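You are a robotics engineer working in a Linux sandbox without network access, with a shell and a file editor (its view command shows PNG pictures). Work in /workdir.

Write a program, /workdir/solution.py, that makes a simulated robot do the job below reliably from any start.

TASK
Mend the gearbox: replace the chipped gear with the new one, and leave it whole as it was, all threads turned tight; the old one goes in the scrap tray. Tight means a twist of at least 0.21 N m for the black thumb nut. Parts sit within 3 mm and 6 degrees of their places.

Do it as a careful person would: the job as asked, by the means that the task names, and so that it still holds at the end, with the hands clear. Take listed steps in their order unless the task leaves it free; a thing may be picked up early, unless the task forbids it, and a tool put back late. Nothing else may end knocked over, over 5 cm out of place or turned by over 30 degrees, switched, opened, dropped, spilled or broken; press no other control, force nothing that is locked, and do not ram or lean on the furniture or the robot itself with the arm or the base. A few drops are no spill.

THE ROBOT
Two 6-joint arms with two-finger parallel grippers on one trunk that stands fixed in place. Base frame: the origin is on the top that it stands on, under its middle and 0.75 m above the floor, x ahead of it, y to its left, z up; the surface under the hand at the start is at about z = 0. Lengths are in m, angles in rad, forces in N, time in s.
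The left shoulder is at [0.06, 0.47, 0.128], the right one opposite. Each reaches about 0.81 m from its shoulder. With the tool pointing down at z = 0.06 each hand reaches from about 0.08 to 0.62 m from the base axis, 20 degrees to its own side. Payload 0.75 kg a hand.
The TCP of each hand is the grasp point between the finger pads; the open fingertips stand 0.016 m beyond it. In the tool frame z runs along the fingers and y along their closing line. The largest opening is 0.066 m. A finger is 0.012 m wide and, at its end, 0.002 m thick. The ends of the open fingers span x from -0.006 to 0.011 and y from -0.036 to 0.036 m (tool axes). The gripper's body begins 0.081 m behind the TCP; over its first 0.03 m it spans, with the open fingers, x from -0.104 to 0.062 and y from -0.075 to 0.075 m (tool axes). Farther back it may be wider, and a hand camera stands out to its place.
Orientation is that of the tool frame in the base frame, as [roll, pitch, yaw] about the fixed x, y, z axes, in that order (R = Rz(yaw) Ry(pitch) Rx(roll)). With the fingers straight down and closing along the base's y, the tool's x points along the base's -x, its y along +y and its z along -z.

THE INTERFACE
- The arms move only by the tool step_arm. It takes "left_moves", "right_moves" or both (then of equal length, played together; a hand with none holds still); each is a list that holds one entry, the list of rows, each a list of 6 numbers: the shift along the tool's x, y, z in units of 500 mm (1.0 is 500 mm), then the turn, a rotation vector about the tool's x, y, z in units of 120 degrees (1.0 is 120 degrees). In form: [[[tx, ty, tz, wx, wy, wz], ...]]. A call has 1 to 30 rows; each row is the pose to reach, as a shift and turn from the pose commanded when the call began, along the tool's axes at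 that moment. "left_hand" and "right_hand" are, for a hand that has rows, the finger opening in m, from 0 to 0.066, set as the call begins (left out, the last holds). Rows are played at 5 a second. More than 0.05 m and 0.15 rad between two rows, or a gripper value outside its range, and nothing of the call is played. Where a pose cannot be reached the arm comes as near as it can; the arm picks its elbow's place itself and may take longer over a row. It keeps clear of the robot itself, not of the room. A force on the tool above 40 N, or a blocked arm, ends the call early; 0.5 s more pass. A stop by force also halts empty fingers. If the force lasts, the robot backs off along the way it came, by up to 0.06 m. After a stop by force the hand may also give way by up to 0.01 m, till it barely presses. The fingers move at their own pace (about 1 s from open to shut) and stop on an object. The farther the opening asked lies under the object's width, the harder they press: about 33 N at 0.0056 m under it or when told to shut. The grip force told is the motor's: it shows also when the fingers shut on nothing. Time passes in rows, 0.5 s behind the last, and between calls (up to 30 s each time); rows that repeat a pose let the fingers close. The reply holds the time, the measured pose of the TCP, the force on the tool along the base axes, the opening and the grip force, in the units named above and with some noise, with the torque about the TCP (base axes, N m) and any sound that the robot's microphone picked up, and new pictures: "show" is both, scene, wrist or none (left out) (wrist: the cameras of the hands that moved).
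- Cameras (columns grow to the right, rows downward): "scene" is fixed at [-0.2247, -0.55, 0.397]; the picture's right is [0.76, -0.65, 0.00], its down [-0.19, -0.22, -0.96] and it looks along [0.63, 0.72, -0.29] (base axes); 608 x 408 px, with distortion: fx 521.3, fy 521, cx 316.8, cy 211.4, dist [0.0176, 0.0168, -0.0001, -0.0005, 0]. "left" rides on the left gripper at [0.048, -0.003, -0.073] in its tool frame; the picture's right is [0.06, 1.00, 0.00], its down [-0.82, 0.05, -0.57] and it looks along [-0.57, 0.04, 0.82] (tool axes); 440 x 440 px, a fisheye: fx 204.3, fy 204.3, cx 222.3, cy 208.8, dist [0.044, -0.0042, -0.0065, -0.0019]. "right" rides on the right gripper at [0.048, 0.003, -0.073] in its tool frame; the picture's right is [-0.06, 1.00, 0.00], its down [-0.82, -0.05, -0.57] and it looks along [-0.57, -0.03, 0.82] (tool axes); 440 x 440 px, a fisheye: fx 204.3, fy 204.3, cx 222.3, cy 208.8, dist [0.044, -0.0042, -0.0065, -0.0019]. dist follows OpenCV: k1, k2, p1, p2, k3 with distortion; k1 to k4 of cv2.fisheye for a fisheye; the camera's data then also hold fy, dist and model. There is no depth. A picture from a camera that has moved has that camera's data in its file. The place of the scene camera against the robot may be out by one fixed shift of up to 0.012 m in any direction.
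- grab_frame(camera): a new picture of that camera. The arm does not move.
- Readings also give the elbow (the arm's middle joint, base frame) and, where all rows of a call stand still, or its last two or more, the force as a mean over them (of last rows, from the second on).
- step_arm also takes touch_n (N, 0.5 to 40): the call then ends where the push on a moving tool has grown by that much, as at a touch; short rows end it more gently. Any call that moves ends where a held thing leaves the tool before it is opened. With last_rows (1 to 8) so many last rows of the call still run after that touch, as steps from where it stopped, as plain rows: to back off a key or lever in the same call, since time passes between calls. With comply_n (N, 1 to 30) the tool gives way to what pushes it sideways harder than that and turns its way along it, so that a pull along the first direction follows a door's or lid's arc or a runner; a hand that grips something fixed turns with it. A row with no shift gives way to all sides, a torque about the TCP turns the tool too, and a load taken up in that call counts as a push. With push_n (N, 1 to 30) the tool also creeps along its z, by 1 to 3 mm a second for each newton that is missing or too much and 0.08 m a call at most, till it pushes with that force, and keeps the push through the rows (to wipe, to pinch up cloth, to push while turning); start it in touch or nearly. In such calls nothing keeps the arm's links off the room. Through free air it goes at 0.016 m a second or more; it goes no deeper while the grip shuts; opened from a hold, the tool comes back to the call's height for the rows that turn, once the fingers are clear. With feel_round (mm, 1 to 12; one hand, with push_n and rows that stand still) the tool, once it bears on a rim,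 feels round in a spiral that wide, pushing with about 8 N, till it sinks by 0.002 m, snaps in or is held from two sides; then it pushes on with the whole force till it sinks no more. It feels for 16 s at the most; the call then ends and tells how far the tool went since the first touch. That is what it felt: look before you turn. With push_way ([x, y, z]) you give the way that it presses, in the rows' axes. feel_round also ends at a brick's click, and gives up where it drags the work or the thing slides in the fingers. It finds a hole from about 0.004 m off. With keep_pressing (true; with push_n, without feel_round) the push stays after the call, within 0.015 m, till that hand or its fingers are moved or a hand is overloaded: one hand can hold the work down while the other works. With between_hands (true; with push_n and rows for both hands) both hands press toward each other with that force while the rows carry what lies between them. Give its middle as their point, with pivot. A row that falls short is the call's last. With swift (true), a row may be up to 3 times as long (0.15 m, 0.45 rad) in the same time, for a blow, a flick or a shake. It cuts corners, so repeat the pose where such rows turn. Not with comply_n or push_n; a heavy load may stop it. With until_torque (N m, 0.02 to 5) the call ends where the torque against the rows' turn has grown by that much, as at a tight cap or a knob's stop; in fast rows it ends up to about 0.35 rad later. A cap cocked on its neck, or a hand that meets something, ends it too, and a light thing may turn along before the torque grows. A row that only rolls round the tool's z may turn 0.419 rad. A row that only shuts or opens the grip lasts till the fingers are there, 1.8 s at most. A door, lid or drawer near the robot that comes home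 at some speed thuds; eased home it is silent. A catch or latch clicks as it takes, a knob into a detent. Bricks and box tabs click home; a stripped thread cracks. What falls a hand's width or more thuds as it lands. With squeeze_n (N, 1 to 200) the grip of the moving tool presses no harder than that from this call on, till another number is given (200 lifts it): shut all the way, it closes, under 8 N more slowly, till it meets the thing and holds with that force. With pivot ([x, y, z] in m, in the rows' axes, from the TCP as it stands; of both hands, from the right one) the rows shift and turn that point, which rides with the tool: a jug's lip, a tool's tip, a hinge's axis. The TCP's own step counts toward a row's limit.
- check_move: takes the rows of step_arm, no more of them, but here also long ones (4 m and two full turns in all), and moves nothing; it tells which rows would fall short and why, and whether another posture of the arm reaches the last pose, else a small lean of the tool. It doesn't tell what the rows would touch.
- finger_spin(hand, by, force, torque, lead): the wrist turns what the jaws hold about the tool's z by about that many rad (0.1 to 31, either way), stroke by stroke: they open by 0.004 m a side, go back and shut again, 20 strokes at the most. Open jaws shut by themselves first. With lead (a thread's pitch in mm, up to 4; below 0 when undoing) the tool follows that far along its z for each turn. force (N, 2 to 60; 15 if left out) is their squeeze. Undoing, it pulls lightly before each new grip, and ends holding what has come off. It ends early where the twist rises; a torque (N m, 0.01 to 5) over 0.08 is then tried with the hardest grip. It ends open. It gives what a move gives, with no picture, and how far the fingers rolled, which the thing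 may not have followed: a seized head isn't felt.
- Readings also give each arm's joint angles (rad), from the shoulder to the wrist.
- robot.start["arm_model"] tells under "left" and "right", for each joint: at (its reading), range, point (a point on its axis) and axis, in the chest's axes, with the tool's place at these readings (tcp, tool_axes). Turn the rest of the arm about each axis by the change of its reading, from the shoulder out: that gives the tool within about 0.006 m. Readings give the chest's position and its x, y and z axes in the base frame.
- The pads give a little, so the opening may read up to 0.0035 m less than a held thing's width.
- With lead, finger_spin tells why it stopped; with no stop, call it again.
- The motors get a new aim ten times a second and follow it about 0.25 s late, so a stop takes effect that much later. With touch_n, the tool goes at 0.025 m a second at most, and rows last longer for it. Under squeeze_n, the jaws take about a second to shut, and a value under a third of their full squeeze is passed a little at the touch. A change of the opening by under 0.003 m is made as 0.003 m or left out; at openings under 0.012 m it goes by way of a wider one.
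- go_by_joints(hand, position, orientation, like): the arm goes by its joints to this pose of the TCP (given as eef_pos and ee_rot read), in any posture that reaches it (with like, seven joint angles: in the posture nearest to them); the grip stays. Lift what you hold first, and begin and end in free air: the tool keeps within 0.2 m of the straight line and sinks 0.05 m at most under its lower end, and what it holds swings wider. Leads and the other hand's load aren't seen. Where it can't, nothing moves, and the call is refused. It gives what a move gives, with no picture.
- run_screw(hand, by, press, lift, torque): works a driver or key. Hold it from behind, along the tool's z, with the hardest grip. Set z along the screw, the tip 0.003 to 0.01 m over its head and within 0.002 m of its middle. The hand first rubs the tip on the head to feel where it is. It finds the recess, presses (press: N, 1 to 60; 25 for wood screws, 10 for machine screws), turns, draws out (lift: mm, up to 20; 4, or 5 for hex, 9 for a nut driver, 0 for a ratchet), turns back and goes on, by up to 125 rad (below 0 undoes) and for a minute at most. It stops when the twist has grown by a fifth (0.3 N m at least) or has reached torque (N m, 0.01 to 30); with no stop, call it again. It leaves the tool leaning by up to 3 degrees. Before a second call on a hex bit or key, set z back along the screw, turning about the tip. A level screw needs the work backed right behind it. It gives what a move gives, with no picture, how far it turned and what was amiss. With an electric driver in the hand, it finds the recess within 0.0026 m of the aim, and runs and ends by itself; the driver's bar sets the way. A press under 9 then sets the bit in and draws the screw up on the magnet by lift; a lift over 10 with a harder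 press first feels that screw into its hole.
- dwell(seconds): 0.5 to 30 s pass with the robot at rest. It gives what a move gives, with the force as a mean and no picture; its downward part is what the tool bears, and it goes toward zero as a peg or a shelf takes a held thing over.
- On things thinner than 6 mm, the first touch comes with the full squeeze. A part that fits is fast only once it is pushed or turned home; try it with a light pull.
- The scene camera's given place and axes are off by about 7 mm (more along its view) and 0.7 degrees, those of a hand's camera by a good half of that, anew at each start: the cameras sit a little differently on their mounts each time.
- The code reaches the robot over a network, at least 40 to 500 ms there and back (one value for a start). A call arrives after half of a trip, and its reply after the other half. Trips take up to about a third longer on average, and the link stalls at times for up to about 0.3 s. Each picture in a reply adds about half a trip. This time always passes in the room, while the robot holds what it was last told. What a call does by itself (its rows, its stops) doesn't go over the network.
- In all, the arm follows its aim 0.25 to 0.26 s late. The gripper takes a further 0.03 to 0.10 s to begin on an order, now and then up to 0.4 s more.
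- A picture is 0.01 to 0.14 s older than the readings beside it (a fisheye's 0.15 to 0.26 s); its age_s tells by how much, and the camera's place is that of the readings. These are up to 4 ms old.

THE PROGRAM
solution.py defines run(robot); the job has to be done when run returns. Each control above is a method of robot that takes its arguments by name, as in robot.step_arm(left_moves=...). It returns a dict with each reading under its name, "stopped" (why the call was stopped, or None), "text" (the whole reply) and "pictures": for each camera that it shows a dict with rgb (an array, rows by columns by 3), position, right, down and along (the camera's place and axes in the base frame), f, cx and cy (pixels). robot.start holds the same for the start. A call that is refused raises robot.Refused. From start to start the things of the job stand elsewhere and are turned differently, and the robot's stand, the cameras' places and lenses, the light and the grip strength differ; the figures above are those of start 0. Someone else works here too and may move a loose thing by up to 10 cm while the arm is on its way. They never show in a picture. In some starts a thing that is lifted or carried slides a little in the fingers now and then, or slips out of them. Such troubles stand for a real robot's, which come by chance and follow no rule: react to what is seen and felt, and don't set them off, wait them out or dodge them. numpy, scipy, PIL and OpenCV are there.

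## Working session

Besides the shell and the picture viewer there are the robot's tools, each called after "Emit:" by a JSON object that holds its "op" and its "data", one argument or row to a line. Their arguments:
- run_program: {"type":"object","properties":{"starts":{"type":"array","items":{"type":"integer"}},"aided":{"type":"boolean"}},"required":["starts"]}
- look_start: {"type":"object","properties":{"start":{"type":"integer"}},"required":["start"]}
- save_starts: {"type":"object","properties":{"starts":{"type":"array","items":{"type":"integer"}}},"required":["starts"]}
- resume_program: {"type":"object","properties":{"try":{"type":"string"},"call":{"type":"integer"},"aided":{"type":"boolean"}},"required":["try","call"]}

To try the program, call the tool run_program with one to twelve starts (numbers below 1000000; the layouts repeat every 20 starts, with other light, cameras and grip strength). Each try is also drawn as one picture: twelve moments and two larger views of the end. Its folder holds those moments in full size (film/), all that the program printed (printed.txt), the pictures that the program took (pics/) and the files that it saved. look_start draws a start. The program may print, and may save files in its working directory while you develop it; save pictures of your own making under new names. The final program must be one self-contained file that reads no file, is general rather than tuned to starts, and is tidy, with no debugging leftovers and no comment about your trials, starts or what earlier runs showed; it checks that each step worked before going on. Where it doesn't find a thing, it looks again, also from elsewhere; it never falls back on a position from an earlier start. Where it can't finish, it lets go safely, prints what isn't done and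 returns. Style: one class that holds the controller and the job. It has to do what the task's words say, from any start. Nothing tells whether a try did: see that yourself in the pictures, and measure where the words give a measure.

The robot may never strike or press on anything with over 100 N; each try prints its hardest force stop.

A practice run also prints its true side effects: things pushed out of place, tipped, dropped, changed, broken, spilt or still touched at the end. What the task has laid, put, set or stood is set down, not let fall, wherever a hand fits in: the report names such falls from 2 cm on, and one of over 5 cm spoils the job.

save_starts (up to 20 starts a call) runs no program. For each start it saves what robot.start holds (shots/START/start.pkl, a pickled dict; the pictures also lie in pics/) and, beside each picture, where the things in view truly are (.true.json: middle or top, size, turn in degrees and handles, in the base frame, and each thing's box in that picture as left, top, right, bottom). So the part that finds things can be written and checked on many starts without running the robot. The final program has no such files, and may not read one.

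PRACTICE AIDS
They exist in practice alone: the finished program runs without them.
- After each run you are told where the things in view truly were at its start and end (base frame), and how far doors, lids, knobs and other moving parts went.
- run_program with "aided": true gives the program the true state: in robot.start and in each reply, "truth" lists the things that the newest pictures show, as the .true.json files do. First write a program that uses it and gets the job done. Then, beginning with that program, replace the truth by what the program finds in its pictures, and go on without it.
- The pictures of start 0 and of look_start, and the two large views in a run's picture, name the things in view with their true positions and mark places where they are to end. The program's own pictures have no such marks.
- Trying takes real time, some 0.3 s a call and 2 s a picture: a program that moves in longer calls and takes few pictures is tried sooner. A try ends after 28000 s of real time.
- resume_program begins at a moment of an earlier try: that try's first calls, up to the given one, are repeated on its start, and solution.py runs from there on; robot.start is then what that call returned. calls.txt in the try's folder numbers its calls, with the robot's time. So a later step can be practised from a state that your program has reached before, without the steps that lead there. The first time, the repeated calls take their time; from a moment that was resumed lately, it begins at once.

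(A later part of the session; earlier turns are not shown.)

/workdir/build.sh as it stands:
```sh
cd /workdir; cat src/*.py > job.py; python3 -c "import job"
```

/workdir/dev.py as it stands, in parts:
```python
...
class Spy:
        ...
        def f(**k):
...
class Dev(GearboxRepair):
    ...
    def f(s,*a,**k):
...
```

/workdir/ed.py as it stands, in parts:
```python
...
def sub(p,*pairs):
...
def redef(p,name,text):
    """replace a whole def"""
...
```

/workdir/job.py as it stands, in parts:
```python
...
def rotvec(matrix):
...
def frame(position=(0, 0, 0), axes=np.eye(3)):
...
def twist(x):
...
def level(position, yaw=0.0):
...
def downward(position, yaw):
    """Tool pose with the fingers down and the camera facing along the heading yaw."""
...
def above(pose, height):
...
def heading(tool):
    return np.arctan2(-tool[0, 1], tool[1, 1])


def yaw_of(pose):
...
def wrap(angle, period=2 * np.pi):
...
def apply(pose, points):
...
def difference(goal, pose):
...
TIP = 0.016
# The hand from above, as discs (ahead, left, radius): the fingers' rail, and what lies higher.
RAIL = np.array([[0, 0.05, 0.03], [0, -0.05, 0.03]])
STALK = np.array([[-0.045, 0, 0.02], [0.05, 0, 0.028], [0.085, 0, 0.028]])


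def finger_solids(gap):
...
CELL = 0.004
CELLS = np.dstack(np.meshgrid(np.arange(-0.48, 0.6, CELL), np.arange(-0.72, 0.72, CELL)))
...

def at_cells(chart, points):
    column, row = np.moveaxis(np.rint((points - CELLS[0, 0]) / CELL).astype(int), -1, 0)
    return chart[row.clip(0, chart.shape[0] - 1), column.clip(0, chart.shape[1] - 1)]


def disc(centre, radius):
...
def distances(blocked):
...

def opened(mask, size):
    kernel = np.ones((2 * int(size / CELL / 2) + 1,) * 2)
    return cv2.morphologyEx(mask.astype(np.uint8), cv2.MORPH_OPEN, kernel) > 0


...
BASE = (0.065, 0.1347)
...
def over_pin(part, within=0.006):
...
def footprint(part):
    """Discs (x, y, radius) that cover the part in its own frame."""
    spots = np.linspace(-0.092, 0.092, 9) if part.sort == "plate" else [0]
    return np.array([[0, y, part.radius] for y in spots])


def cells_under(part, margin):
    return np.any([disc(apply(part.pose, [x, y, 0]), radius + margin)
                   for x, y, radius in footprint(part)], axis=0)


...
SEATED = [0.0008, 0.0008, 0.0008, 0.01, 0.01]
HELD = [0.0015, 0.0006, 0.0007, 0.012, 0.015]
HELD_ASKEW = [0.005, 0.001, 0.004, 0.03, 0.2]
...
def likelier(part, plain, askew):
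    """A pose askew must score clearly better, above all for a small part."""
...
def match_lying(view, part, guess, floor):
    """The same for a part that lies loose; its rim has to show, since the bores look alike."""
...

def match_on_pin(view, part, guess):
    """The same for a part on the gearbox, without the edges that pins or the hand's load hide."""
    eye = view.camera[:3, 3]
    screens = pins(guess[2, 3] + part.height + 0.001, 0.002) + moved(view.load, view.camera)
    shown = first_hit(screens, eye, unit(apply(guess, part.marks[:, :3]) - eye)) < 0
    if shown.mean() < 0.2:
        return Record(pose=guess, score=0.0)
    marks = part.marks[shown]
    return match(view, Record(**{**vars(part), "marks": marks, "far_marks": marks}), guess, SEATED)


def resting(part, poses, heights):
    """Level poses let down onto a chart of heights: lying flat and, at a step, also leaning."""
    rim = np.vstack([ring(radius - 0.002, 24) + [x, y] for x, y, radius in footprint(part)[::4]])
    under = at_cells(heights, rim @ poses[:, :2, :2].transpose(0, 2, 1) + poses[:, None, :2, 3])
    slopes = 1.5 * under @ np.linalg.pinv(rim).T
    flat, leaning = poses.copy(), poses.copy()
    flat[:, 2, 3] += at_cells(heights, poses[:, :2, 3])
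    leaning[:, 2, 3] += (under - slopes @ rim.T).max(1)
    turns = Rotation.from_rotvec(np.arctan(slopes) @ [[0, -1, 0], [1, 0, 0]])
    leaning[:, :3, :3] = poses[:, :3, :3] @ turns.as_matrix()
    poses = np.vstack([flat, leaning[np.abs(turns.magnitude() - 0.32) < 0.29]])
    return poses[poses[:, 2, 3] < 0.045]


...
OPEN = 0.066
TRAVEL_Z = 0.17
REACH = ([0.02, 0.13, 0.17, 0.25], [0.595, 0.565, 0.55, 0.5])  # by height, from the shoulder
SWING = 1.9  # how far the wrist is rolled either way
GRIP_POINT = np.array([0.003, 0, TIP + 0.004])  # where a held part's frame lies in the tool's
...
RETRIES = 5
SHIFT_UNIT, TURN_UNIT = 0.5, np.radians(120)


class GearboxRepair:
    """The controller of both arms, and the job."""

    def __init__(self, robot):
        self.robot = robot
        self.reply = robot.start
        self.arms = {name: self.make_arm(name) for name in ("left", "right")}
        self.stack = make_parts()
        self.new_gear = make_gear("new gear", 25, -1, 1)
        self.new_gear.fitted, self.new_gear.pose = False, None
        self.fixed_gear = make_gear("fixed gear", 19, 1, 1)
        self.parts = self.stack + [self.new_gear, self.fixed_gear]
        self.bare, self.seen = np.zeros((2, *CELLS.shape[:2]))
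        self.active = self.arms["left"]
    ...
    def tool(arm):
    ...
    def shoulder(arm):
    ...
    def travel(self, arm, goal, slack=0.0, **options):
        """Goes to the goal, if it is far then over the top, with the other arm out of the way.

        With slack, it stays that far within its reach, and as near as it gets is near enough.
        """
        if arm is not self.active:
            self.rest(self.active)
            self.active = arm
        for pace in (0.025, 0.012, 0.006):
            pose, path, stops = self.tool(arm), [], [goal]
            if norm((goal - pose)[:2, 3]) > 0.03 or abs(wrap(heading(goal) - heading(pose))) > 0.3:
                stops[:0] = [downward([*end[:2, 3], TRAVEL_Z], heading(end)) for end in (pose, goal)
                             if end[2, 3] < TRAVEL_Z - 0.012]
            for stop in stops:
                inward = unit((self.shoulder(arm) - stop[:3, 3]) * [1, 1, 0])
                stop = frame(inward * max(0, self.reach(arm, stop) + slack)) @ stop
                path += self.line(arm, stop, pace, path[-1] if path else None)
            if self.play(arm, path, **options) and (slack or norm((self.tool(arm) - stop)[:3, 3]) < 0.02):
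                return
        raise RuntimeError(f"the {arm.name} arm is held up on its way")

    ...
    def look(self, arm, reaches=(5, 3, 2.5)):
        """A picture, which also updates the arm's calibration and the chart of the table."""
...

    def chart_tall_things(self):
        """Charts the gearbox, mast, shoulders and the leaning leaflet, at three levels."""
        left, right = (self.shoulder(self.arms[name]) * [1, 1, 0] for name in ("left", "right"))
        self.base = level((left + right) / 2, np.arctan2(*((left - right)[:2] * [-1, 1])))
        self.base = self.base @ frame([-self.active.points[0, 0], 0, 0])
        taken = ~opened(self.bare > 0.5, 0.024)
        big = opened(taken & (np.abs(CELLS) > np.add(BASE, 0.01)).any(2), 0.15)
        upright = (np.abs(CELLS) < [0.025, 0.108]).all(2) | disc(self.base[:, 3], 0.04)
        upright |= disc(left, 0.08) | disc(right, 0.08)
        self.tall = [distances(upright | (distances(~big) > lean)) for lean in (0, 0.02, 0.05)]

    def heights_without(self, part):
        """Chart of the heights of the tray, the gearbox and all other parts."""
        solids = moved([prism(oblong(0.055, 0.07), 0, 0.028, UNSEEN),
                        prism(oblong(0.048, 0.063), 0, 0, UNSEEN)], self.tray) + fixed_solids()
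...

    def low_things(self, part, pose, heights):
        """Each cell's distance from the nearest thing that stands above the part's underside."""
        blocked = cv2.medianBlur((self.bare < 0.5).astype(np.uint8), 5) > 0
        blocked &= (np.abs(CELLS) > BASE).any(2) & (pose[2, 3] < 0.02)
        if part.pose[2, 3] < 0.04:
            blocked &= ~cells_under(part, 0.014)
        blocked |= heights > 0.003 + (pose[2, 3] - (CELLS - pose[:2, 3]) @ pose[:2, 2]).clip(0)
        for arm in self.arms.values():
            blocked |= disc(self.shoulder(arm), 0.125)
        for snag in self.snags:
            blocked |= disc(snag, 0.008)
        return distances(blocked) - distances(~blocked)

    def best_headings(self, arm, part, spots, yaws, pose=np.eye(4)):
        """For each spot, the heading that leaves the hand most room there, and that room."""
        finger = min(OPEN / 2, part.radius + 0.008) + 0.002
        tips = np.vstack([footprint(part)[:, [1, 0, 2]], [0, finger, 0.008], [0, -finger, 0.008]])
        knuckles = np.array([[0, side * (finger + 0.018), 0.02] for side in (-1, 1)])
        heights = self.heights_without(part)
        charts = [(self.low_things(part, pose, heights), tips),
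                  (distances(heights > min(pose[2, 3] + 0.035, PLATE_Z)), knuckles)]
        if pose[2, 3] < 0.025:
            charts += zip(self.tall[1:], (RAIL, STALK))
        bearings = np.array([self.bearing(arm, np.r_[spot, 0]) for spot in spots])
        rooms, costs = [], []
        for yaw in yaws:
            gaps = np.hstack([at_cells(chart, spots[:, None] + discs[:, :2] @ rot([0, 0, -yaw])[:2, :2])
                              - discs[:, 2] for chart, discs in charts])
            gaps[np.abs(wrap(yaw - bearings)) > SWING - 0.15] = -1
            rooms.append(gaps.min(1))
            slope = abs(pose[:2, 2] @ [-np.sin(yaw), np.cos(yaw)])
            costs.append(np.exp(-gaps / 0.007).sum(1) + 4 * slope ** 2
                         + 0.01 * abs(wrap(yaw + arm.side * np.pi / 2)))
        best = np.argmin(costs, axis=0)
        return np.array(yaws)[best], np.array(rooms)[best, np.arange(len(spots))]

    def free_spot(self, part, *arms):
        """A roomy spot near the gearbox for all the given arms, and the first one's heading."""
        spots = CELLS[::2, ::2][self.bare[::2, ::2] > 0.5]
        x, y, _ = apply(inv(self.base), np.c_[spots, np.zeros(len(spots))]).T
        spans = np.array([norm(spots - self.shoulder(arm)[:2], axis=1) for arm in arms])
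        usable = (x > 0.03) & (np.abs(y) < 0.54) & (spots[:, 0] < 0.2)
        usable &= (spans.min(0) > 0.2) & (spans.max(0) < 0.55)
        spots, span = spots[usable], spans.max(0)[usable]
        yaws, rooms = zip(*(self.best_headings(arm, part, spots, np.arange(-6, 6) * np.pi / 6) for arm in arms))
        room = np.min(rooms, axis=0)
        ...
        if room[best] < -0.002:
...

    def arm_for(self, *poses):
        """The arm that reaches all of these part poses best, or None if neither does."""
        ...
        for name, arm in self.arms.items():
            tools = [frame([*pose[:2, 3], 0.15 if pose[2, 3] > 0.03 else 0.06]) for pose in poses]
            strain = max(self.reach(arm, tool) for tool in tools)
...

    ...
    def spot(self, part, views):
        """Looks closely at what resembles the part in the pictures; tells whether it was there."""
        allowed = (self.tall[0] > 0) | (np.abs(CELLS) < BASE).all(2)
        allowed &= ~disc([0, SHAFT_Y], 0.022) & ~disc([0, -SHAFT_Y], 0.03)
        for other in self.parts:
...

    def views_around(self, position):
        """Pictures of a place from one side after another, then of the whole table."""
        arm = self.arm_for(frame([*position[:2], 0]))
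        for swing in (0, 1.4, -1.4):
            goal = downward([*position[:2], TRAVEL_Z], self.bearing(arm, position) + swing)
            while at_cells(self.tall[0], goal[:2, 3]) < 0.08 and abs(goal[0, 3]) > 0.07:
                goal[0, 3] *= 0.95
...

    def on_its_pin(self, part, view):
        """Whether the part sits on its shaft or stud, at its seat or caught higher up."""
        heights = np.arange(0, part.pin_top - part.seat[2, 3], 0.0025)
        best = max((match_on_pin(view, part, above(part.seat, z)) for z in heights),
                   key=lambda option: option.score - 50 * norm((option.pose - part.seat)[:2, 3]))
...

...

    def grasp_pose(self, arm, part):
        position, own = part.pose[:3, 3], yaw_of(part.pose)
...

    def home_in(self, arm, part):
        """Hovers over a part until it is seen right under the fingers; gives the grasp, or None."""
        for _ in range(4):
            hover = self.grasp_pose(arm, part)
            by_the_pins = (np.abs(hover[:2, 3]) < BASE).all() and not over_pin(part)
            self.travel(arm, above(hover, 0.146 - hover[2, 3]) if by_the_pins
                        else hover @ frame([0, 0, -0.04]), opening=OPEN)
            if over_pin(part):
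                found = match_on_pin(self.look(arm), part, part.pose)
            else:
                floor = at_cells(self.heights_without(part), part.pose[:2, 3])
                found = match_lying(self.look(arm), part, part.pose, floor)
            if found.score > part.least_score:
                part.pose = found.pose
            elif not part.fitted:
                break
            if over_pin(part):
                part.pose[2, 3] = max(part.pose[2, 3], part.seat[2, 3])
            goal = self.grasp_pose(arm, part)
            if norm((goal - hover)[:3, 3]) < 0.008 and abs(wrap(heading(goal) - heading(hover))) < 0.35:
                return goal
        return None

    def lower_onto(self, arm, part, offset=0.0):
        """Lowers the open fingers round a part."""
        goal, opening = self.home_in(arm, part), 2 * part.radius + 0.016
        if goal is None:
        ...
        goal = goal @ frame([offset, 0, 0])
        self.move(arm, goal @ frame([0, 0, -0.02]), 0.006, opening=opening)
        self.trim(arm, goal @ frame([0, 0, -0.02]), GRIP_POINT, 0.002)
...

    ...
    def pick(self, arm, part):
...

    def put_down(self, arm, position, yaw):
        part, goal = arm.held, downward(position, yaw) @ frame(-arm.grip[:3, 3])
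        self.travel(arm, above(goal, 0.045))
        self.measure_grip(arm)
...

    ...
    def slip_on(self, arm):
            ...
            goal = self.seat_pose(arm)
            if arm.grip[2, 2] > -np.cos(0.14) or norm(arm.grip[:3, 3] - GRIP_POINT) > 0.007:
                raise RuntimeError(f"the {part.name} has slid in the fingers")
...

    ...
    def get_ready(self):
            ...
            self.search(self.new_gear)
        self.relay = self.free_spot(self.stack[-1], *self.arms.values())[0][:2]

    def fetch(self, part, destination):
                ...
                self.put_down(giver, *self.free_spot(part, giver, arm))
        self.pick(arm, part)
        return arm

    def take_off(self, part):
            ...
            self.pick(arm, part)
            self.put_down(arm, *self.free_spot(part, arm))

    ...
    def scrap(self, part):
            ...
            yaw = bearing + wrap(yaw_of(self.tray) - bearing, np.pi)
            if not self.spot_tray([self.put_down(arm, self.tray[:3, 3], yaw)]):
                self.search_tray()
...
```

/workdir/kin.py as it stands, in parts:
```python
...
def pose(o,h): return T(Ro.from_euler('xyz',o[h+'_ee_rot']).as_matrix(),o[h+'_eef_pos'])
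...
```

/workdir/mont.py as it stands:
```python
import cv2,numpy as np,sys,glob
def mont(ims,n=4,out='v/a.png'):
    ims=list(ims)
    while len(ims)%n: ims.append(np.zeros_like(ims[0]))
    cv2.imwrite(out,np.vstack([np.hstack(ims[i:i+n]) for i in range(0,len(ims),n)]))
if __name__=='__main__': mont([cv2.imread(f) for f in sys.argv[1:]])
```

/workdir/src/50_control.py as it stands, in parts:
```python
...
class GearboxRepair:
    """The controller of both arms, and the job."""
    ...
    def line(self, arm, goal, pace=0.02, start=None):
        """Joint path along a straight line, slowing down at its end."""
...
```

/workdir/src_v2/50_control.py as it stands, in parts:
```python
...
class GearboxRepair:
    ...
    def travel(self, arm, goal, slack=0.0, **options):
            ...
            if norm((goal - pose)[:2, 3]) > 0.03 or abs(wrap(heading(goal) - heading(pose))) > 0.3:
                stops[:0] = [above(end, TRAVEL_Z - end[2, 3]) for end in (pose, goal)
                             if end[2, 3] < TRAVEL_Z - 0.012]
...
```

```bash
cd /workdir; cp -r src src_v3 && cp job.py job_v3.py && python - <<'E'
import pickle,glob,numpy as np
s=pickle.load(open(sorted(glob.glob('runs/020_start500/state_*'),key=lambda f:-len(open(f,'rb').read()))[0].replace('020','021'),'rb')) if 0 else pickle.load(open(sorted(glob.glob('runs/021_start500/state_*'))[0],'rb'))
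a=s['arms']['left']; print(np.round((a.points-a.tool[:3,3])@a.tool[:3,:3],3)[3:], np.round(a.axes@a.tool[:3,:3],2)[3:])
from ed import *
sub('20',('''# The hand from above, as discs (ahead, left, radius): the fingers' rail, and what lies higher.
RAIL = np.array([[0, 0.05, 0.03], [0, -0.05, 0.03]])
STALK = np.array([[-0.045, 0, 0.02], [0.05, 0, 0.028], [0.085, 0, 0.028]])

''','''WRIST = [0, 0, -0.2]


def hand_discs(gap):
    """The undersides of fingertips, knuckles, rail, camera, motor and wrist: x, y, z and radius."""
    sides = np.array([[0.003, gap / 2 + 0.002, TIP, 0.008], [0, gap / 2 + 0.02, -0.02, 0.02],
                      [0, 0.05, -0.07, 0.03]])
    return np.vstack([sides, sides * [1, -1, 1, 1], [0.045, 0, -0.07, 0.02],
                      [-0.05, 0, -0.085, 0.028], [-0.085, 0, -0.085, 0.028], [*WRIST, 0.055]])

'''))
redef('20','at_cells','''
def at_cells(chart, points, *layers):
    column, row = np.moveaxis(np.rint((points - CELLS[0, 0]) / CELL).astype(int), -1, 0)
    return chart[(*layers, row.clip(0, CELLS.shape[0] - 1), column.clip(0, CELLS.shape[1] - 1))]
''')
sub('20',('''def opened(mask, size):''','''def clearances(heights, poses, discs):
    """For each pose and each level disc that rides on it, the room to whatever stands higher."""
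    points = discs[:, :3] @ poses[:, :3, :3].transpose(0, 2, 1) + poses[:, None, :3, 3]
    levels, layers = np.unique(np.rint(points[..., 2].clip(0, 0.16) / CELL), return_inverse=True)
    charts = [distances(heights > k * CELL) - distances(heights <= k * CELL) for k in levels]
    return at_cells(np.array(charts), points[..., :2], layers.reshape(len(poses), -1)) - discs[:, 3]


def opened(mask, size):'''))
sub('30',('''    """Discs (x, y, radius) that cover the part in its own frame."""''','''    """Discs (x, y, z, radius) that cover the part's underside, in its own frame."""'''),
('np.array([[0, y, part.radius] for y in spots])','np.array([[0, y, 0, part.radius] for y in spots])'),
('''    return np.any([disc(apply(part.pose, [x, y, 0]), radius + margin)
                   for x, y, radius in footprint(part)], axis=0)''','''    return np.any([disc(apply(part.pose, centre), radius + margin)
                   for *centre, radius in footprint(part)], axis=0)'''),
('for x, y, radius in footprint(part)[::4]','for x, y, _, radius in footprint(part)[::4]'),
('''HELD = [''','''COCKED = [0.002, 0.002, 0.003, 0.13, 0.13]
HELD = ['''),
('def match_on_pin(view, part, guess):','def match_on_pin(view, part, guess, spread=SEATED):'),
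('"far_marks": marks}), guess, SEATED)','"far_marks": marks}), guess, spread)'),
('''def resting(''','''def match_caught(view, part, guess):
    """The same for a part that may have caught anywhere on its pin, straight or cocked."""
    straight = level([*part.seat[:2, 3], guess[2, 3]], yaw_of(guess))
    return likelier(part, match_on_pin(view, part, straight), match_on_pin(view, part, guess, COCKED))


def resting('''))
sub('50',('''[downward([*end[:2, 3], TRAVEL_Z], heading(end)) for end in (pose, goal)''','''[above(end, TRAVEL_Z - end[2, 3]) for end in (pose, goal)'''))
redef('50','reach','''
    def reach(self, arm, poses):
        """How far tool poses lie beyond the arm's reach; negative if within."""
        wrists = (poses @ [*WRIST, 1])[..., :3]
        return (norm((wrists - self.shoulder(arm))[..., :2], axis=-1)
                - np.interp(wrists[..., 2] + WRIST[2], *REACH))
''')
redef('50','bearing','''
    def bearing(self, arm, positions):
        """The heading from the arm's shoulder to one position or many."""
        x, y = ((positions - self.shoulder(arm)) @ arm.stand[:3, :2]).T
        return np.arctan2(y, x) + rotvec(arm.stand[:3, :3])[2]
''')
sub('10',('np.arctan2(-tool[0, 1], tool[1, 1])','np.arctan2(-tool[..., 0, 1], tool[..., 1, 1])'))
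redef('60','chart_tall_things','''
    def chart_tall_things(self):
        """Charts the heights of the leaning leaflet, the mast and the shoulders with their feet."""
        left, right = (self.shoulder(self.arms[name]) * [1, 1, 0] for name in ("left", "right"))
        self.base = level((left + right) / 2, np.arctan2(*((left - right)[:2] * [-1, 1])))
        self.base = self.base @ frame([-self.active.points[0, 0], 0, 0])
        taken = ~opened(self.bare > 0.5, 0.024)
        big = opened(taken & (np.abs(CELLS) > np.add(BASE, 0.01)).any(2), 0.15)
        self.tall = 0.02 * big + 2.5 * distances(~big)
        self.tall += 0.03 * (disc(left, 0.125) | disc(right, 0.125))
        self.tall[disc(left, 0.08) | disc(right, 0.08)] = 1
        for x in (-0.01, -0.06):
            self.tall[disc(apply(self.base, [x, 0, 0]), 0.05)] = 1
''')
redef('60','low_things','''
    def obstacles(self, part):
        """The same with the tall things, with what is not bare wood, and with what the fingers met."""
        odd = cv2.medianBlur((self.bare < 0.5).astype(np.uint8), 5) > 0
        odd &= (np.abs(CELLS) > BASE).any(2)
        if part.pose[2, 3] < 0.04:
            odd &= ~cells_under(part, 0.014)
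        snags = [disc(snag, 0.008) * (snag[2] + 0.006) for snag in self.snags]
        return np.max([self.heights_without(part), self.tall, 0.02 * odd] + snags, axis=0)
''')
redef('60','best_headings','''
    def rate(self, arm, part, tools, load=np.zeros((0, 4))):
        """For each tool pose, the room round the hand when open for the part, and a cost."""
        discs = np.vstack([hand_discs(opening_for(part)), load])
        gaps = np.c_[clearances(self.obstacles(part), tools, discs), 0.01 - self.reach(arm, tools)]
        gaps[np.abs(wrap(heading(tools) - self.bearing(arm, tools[:, :3, 3]))) > SWING - 0.15] = -1
        lowest = (tools[:, 2, :3] @ discs[:-len(load) or None, :3].T).min(1) + tools[:, 2, 3]
        return gaps.min(1), (np.exp(-gaps / 0.007).sum(1) + 300 * np.maximum(0.003 - lowest, 0)
                             + 0.01 * np.abs(wrap(heading(tools) + arm.side * np.pi / 2)))

    def grasp_pose(self, arm, part, like=None):
        """The best tool pose for taking the part; it is pitched only where there is no other way."""
        own, square = yaw_of(part.pose), -arm.side * np.pi / 2
        turns, pitches = np.arange(72) * np.pi / 36, (0, 0.35, -0.35)
        if over_pin(part):
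            turns, pitches = np.array([square - own]), (0,)
        elif part.sort == "plate":
            turns = np.array([square, -square])
        if part.teeth:  # a finger spans two teeth
            period = (2 - part.teeth % 2) * np.pi / part.teeth
            turns += wrap(np.pi / part.teeth + np.pi / 2 - turns, period)
        turns, pitches = np.array(list(product(turns, pitches))).T
        tools = np.array([part.pose @ downward([0, 0, 0.006], turn) @ twist([0, 0, 0, 0, pitch, 0])
                          @ frame([0, 0, 0.006] - GRIP_POINT) for turn, pitch in zip(turns, pitches)])
        costs = self.rate(arm, part, tools)[1] + 2 * (pitches != 0)
        if part.sort == "plate":  # so that it goes back the same way round
            costs += 1.5 * (turns != square)
        if like is not None:
            costs += 1e3 * (norm((tools - like)[:, :3, :3], axis=(1, 2)) > 0.45)
        return tools[costs.argmin()]

    def hover_pose(self, part, grasp):
        """The lowest pose over a grasp from which the wide open hand can safely look at it."""
        tools = np.array([above(grasp @ frame([0, 0, -0.04]), z) for z in np.arange(0, 0.1, 0.01)])
        room = clearances(self.heights_without(part), tools, hand_discs(OPEN)).min(1)
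        return tools[np.minimum(room, 0.003).argmax()]
''')
redef('60','free_spot','''
    def free_spot(self, part, grip, *arms):
        """The first arm's tool pose for laying the part on a spot that is roomy for all the arms."""
        spots = CELLS[::2, ::2][self.bare[::2, ::2] > 0.5]
        x, y, _ = apply(inv(self.base), np.c_[spots, np.zeros(len(spots))]).T
        spans = np.array([norm(spots - self.shoulder(arm)[:2], axis=1) for arm in arms])
        usable = (x > 0.03) & (np.abs(y) < 0.54) & (spots[:, 0] < 0.2)
        usable &= (spans.min(0) > 0.2) & (spans.max(0) < 0.55)
        drawback = (0.02 * norm(spots, axis=1) + 0.1 * np.maximum(spans.max(0) - 0.48, 0)
                    + 0.15 * np.maximum(0.2 - np.hypot(x, y), 0) + 0.5 * np.maximum(spots[:, 0] - 0.07, 0))
        spots, drawback, room = spots[usable], drawback[usable], 0.026
        turned = np.array([laying(grip, [0, 0, 0], yaw) for yaw in np.arange(12) * np.pi / 6])
        tools = np.array([frame([*spot, 0]) for spot in spots])[:, None] @ turned
        load = footprint(part)
        load[:, :3] = apply(grip, load[:, :3])
        for arm in arms[::-1]:
            rooms, costs = np.reshape(self.rate(arm, part, tools.reshape(-1, 4, 4), load), (2, -1, 12))
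            room = np.minimum(room, rooms[np.arange(len(spots)), costs.argmin(1)])
        if arms[0] is arms[-1] and self.stack[-1].fitted:
            for kept_free in (self.relay, self.new_gear.pose[:2, 3]):
                room = np.minimum(room, norm(spots - kept_free, axis=1) - 0.045 - footprint(part)[-1].sum())
        best = np.argmax(room - drawback)
        if room[best] < -0.002:
            raise RuntimeError(f"there is no room to put the {part.name} down")
        return tools[best, costs[best].argmin()]
''')
sub('50',('''SHIFT_UNIT, TURN_UNIT = 0.5, np.radians(120)

''','''SHIFT_UNIT, TURN_UNIT = 0.5, np.radians(120)


def opening_for(part):
    return min(OPEN, 2 * part.radius + 0.016)


def is_square(grip):
    return grip[2, 2] < -np.cos(0.14) and norm(grip[:3, 3] - GRIP_POINT) < 0.007


def laying(grip, position, yaw):
    """The tool pose with a heading at which a part in this grip lies flat at a position."""
    return level(position, yaw - heading(inv(grip))) @ inv(grip)

'''))
sub('65',('''        allowed = (self.tall[0] > 0) | (np.abs(CELLS) < BASE).all(2)
        allowed &= ~disc''','''        allowed = np.any([disc(self.shoulder(arm), 0.64) for arm in self.arms.values()], axis=0)
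        allowed &= (self.tall == 0) & ~disc'''),
('''            while at_cells(self.tall[0], goal[:2, 3]) < 0.08 and''','''            while at_cells(room, goal[:2, 3]) < 0.08 and'''),
('''        arm = self.arm_for(frame([*position[:2], 0]))
''','''        arm, room = self.arm_for(frame([*position[:2], 0])), distances(self.tall > 0)
'''),
('''        heights = np.arange(0, part.pin_top - part.seat[2, 3], 0.0025)
        best = max((match_on_pin(view, part, above(part.seat, z)) for z in heights),''','''        heights = np.arange(0, part.pin_top - part.seat[2, 3], 0.003)
        best = max((match_caught(view, part, above(part.seat, z)) for z in heights),'''))
redef('70','grasp_pose','')
redef('70','home_in','''
    def home_in(self, arm, part):
        """Hovers over a part until it is seen right under the fingers; gives the grasp, or None."""
        goal = self.grasp_pose(arm, part)
        for attempt in range(4):
            self.travel(arm, self.hover_pose(part, goal), 0.001, opening=OPEN)
            if part.fitted:
                found = match_on_pin(self.look(arm), part, part.pose)
            elif over_pin(part):
                found = match_caught(self.look(arm), part, part.pose)
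            else:
                floor = at_cells(self.heights_without(part), part.pose[:2, 3])
                found = match_lying(self.look(arm), part, part.pose, floor)
            if found.score > part.least_score:
                part.pose = found.pose
            elif not part.fitted:
                break
            if over_pin(part):
                part.pose[2, 3] = max(part.pose[2, 3], part.seat[2, 3])
            last, goal = goal, self.grasp_pose(arm, part, goal if attempt else None)
            if norm(difference(goal, last)[:3]) < 0.008 and norm(difference(goal, last)[3:]) < 0.33:
                return goal
        return None
''')
sub('70',('goal, opening = self.home_in(arm, part), 2 * part.radius + 0.016','goal = self.home_in(arm, part)'),
('0.006, opening=opening)','0.006, opening=opening_for(part))'),
('''    def put_down(self, arm, position, yaw):
        part, goal = arm.held, downward(position, yaw) @ frame(-arm.grip[:3, 3])
''','''    def put_down(self, arm, goal):
        """Sets the held part down with the tool at the goal; returns a picture of it."""
        part, position = arm.held, (goal @ arm.grip)[:3, 3]
'''),
('if arm.grip[2, 2] > -np.cos(0.14) or norm(arm.grip[:3, 3] - GRIP_POINT) > 0.007:','if not is_square(arm.grip):'))
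redef('80','fetch','''
    def park(self, arm, *takers):
        self.put_down(arm, self.free_spot(arm.held, arm.grip, arm, *takers))

    def fetch(self, part, destination):
        """Gets a part squarely into a hand that reaches its destination, if need be via the table."""
        direct = self.arm_for(part.pose, destination)
        arm, taker = direct or self.arm_for(part.pose), direct or self.arm_for(destination)
        self.pick(arm, part)
        if arm is not taker or not is_square(arm.grip):
            self.park(arm, taker)
            self.pick(taker, part)
        return taker
''')
sub('80',('''            self.pick(arm, part)
            self.put_down(arm, *self.free_spot(part, arm))''','''            self.pick(arm, part)
            self.park(arm)'''),
('''            self.put_down(arm, *self.free_spot(part, arm))''','''            self.park(arm)'''),
('self.put_down(arm, self.tray[:3, 3], yaw)','self.put_down(arm, laying(arm.grip, self.tray[:3, 3], yaw))'),
('''        self.relay = self.free_spot(self.stack[-1], *self.arms.values())[0][:2]''','''        self.relay = self.free_spot(self.stack[-1], downward(GRIP_POINT, 0), *self.arms.values())[:2, 3]'''))
E
./build.sh; python -m pyflakes job.py 2>&1 | head; cat a21.py
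```

```text
[[ 0.064  0.075 -0.183]
 [-0.    -0.    -0.2  ]
 [ 0.    -0.    -0.095]] [[ 0.64  0.75  0.17]
 [-0.76  0.65  0.  ]
 [-0.    0.   -1.  ]]
python3.13: No module named pyflakes
from off import *
class R: Refused=Exception
ims=[]
for d in sorted(glob.glob('runs/01[56]_*')):
    F=sorted(glob.glob(d+'/state_*'),key=lambda f:int(f.split('_')[-1][:-4])); st=pickle.load(open(F[0],'rb'))
    if st['tall'] is None: continue
    s=GearboxRepair.__new__(GearboxRepair); s.__dict__.update(st); s.snags=[]; s.chart_tall_things(); t=time.time()
    s.relay=s.free_spot(s.stack[-1],*s.arms.values())[0][:2]
    im=np.dstack([(s.bare*200).astype(np.uint8)]*3); im[s.tall[1]==0,2]=160; rooms=[]
    px=lambda p:tuple(int(x) for x in np.rint((np.array(p[:2])-CELLS[0,0])/CELL))
    def draw(p,yaw,c): im[cells_under(p,0)]=c; cv2.line(im,px(p.pose[:2,3]),px(p.pose[:2,3]+.05*np.array([np.cos(yaw),np.sin(yaw)])),(255,0,0))
    for p in s.stack:
        arm=s.arm_for(p.pose); p.pose=above(p.pose,.1); pos,yaw=s.free_spot(p,arm,*([s.arms['right']] if p is s.stack[-1] else [])); rooms.append(s.best_headings(arm,p,pos[None,:2],[yaw])[1][0])
        p.pose=level(pos,yaw+arm.side*np.pi/2); p.fitted=False; draw(p,yaw,(0,200,0))
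    g=s.new_gear; arm=s.arm_for(g.pose); y,r=s.best_headings(arm,g,g.pose[None,:2,3],np.arange(-36,36)*np.pi/36); draw(g,y[0],(0,255,255))
    print(d[-3:],np.rint(np.array(rooms)*1e3).astype(int),'new',np.degrees(y),r*1e3,round(time.time()-t,1))
    im=im[40:-40,30:210].transpose(1,0,2)[::-1,::-1].copy(); cv2.putText(im,d[-3:],(2,12),0,.45,(0,255,255)); ims.append(im)
mont(ims,5)
```

```bash
cd /workdir && python - <<'E'
from ed import *
sub('60',('[frame([*pose[:2, 3], 0.15 if pose[2, 3] > 0.03 else 0.06]) for pose in poses]','[downward([*pose[:2, 3], 0.15 if pose[2, 3] > 0.03 else 0.06], 0) for pose in poses]'))
E
./build.sh; cat > a26.py <<'E'
from off import *
import job_v3 as old
ims=[]; seen=set()
for d in sorted(glob.glob('runs/0[12][1567]_*'))[::-1]:
    n=int(d.split('start')[1])%20
    F=sorted(glob.glob(d+'/state_*'),key=lambda f:int(f.split('_')[-1][:-4]))
    if not F or n in seen: continue
    st=pickle.load(open(F[0],'rb'))
    if st.get('tall') is None: continue
    seen.add(n); s=GearboxRepair.__new__(GearboxRepair); s.__dict__.update(st); s.snags=[]; s.chart_tall_things(); t=time.time()
    o=old.GearboxRepair.__new__(old.GearboxRepair); o.__dict__.update(st); o.snags=[]; o.chart_tall_things()
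    G=downward(GRIP_POINT,0); s.relay=s.free_spot(s.stack[-1],G,*s.arms.values())[:2,3]
    im=np.dstack([(s.bare*200).astype(np.uint8)]*3); im[s.tall>.1,2]=160; rooms=[]; up=[]
    px=lambda p:tuple(int(x) for x in np.rint((np.array(p[:2])-CELLS[0,0])/CELL))
    def draw(p,tool,c): im[cells_under(p,0)]=c; cv2.line(im,px(p.pose[:2,3]),px(apply(tool,[-.06,0,0])),(255,0,0))
    for p in s.stack:
        arm=s.arm_for(p.pose); g=s.grasp_pose(arm,p); up.append(round((s.hover_pose(p,g)-g)[2,3]*100))
        p.pose=above(p.pose,.1); tool=s.free_spot(p,G,arm,*([s.arms['right']] if p is s.stack[-1] else []))
        p.pose=tool@G; p.fitted=False; g=s.grasp_pose(arm,p); rooms.append(s.rate(arm,p,g[None])[0][0]); draw(p,tool,(0,200,0) if g[2,2]<-.99 else (255,0,255))
    p=s.new_gear; arm=s.arm_for(p.pose); g=s.grasp_pose(arm,p); og=o.grasp_pose(arm,p)
    print(d[-3:],''.join(map(str,up)),np.rint(np.array(rooms)*1e3).astype(int),'new',round(np.degrees(heading(g))),'pitch',round(np.degrees(np.arccos(-(inv(p.pose)@g)[2,2].clip(-1,1)))),'old',round(np.degrees(heading(og))),s.rate(arm,p,np.array([g,og]))[0]*1e3,round((s.hover_pose(p,g)-g)[2,3]*100),round(time.time()-t,1))
    draw(p,g,(0,255,255)); im=im[40:-40,30:210].transpose(1,0,2)[::-1,::-1].copy(); cv2.putText(im,d[-3:],(2,12),0,.45,(0,255,255)); ims.append(im)
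mont(ims,5)
E
python a26.py
```

```text
516 444444444 [28 28 12 32 36 36 28 44 44] new 45 pitch 0 old 38 [ 0.8 -2.4] 4 1.1
513 444444444 [28 28 12 32 32 31 40 24 44] new -8 pitch 0 old -1 [40.8 44. ] 4 1.0
511 444444444 [30 28 23 32 39 28 12 13 39] new 25 pitch 0 old -54 [0.8 0. ] 4 1.0
509 444444444 [36 36 34 30 36 35 38 40 28] new -10 pitch 0 old -10 [36. 36.] 4 1.0
506 444444444 [28 28 12 32 32 36 40 24 44] new -136 pitch 0 old 37 [15.2  0. ] 4 1.0
503 444444444 [28 28 12 32 34 37 40 24 36] new 0 pitch 20 old 29 [ 22.4 -16. ] 4 1.0
501 444444444 [28 28 23 27 44 28 18 31 44] new 40 pitch 0 old 33 [8.  8.8] 4 0.9
500 444444444 [28 28 12 32 32 30 40 29 44] new -72 pitch 0 old -72 [13.6 13.6] 4 1.1
208 444444444 [36 36 33 30 37 31 31 35 28] new 69 pitch 0 old -125 [52.  26.4] 4 1.0
207 444444444 [32 32 39 24 40 31 31 31 40] new 15 pitch 0 old 8 [8.8 8.8] 4 1.0
204 444444444 [30 28 29 24 38 30  8 12 29] new -30 pitch 0 old -23 [34.4 28.8] 4 0.9
202 444444444 [28 28 13 28 40 29 28 36 28] new -87 pitch 0 old -87 [34.4 34.4] 4 0.9
114 444444444 [28 32 44 28 35 35 29 32 36] new -3 pitch 0 old -11 [16. 12.] 4 1.0
119 444444444 [28 28 79 26 32 36 46 29 44] new -84 pitch 0 old -92 [39.9 36.8] 4 1.0
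118 444444444 [28 28 12 32 32 31 40 24 36] new -123 pitch 0 old 35 [16.  4.] 4 1.0
117 444444444 [28 32 36 28 40 30 30 28 36] new 33 pitch 0 old 26 [16.  8.] 4 1.0
112 444444444 [36 28 14 28 50 30 40 26 30] new -89 pitch 0 old -89 [51.2 51.2] 4 0.9
110 444444444 [28 36 13 34 38 34 36 36 42] new -152 pitch 0 old -144 [36. 32.] 4 1.0
105 444444444 [28 28 36 28 40 30 30 28 36] new -87 pitch 0 old -87 [72. 72.] 4 1.0
115 444444444 [28 28 36 28 40 30 36 31 40] new 23 pitch 0 old -6 [28. 28.] 4 1.1
```

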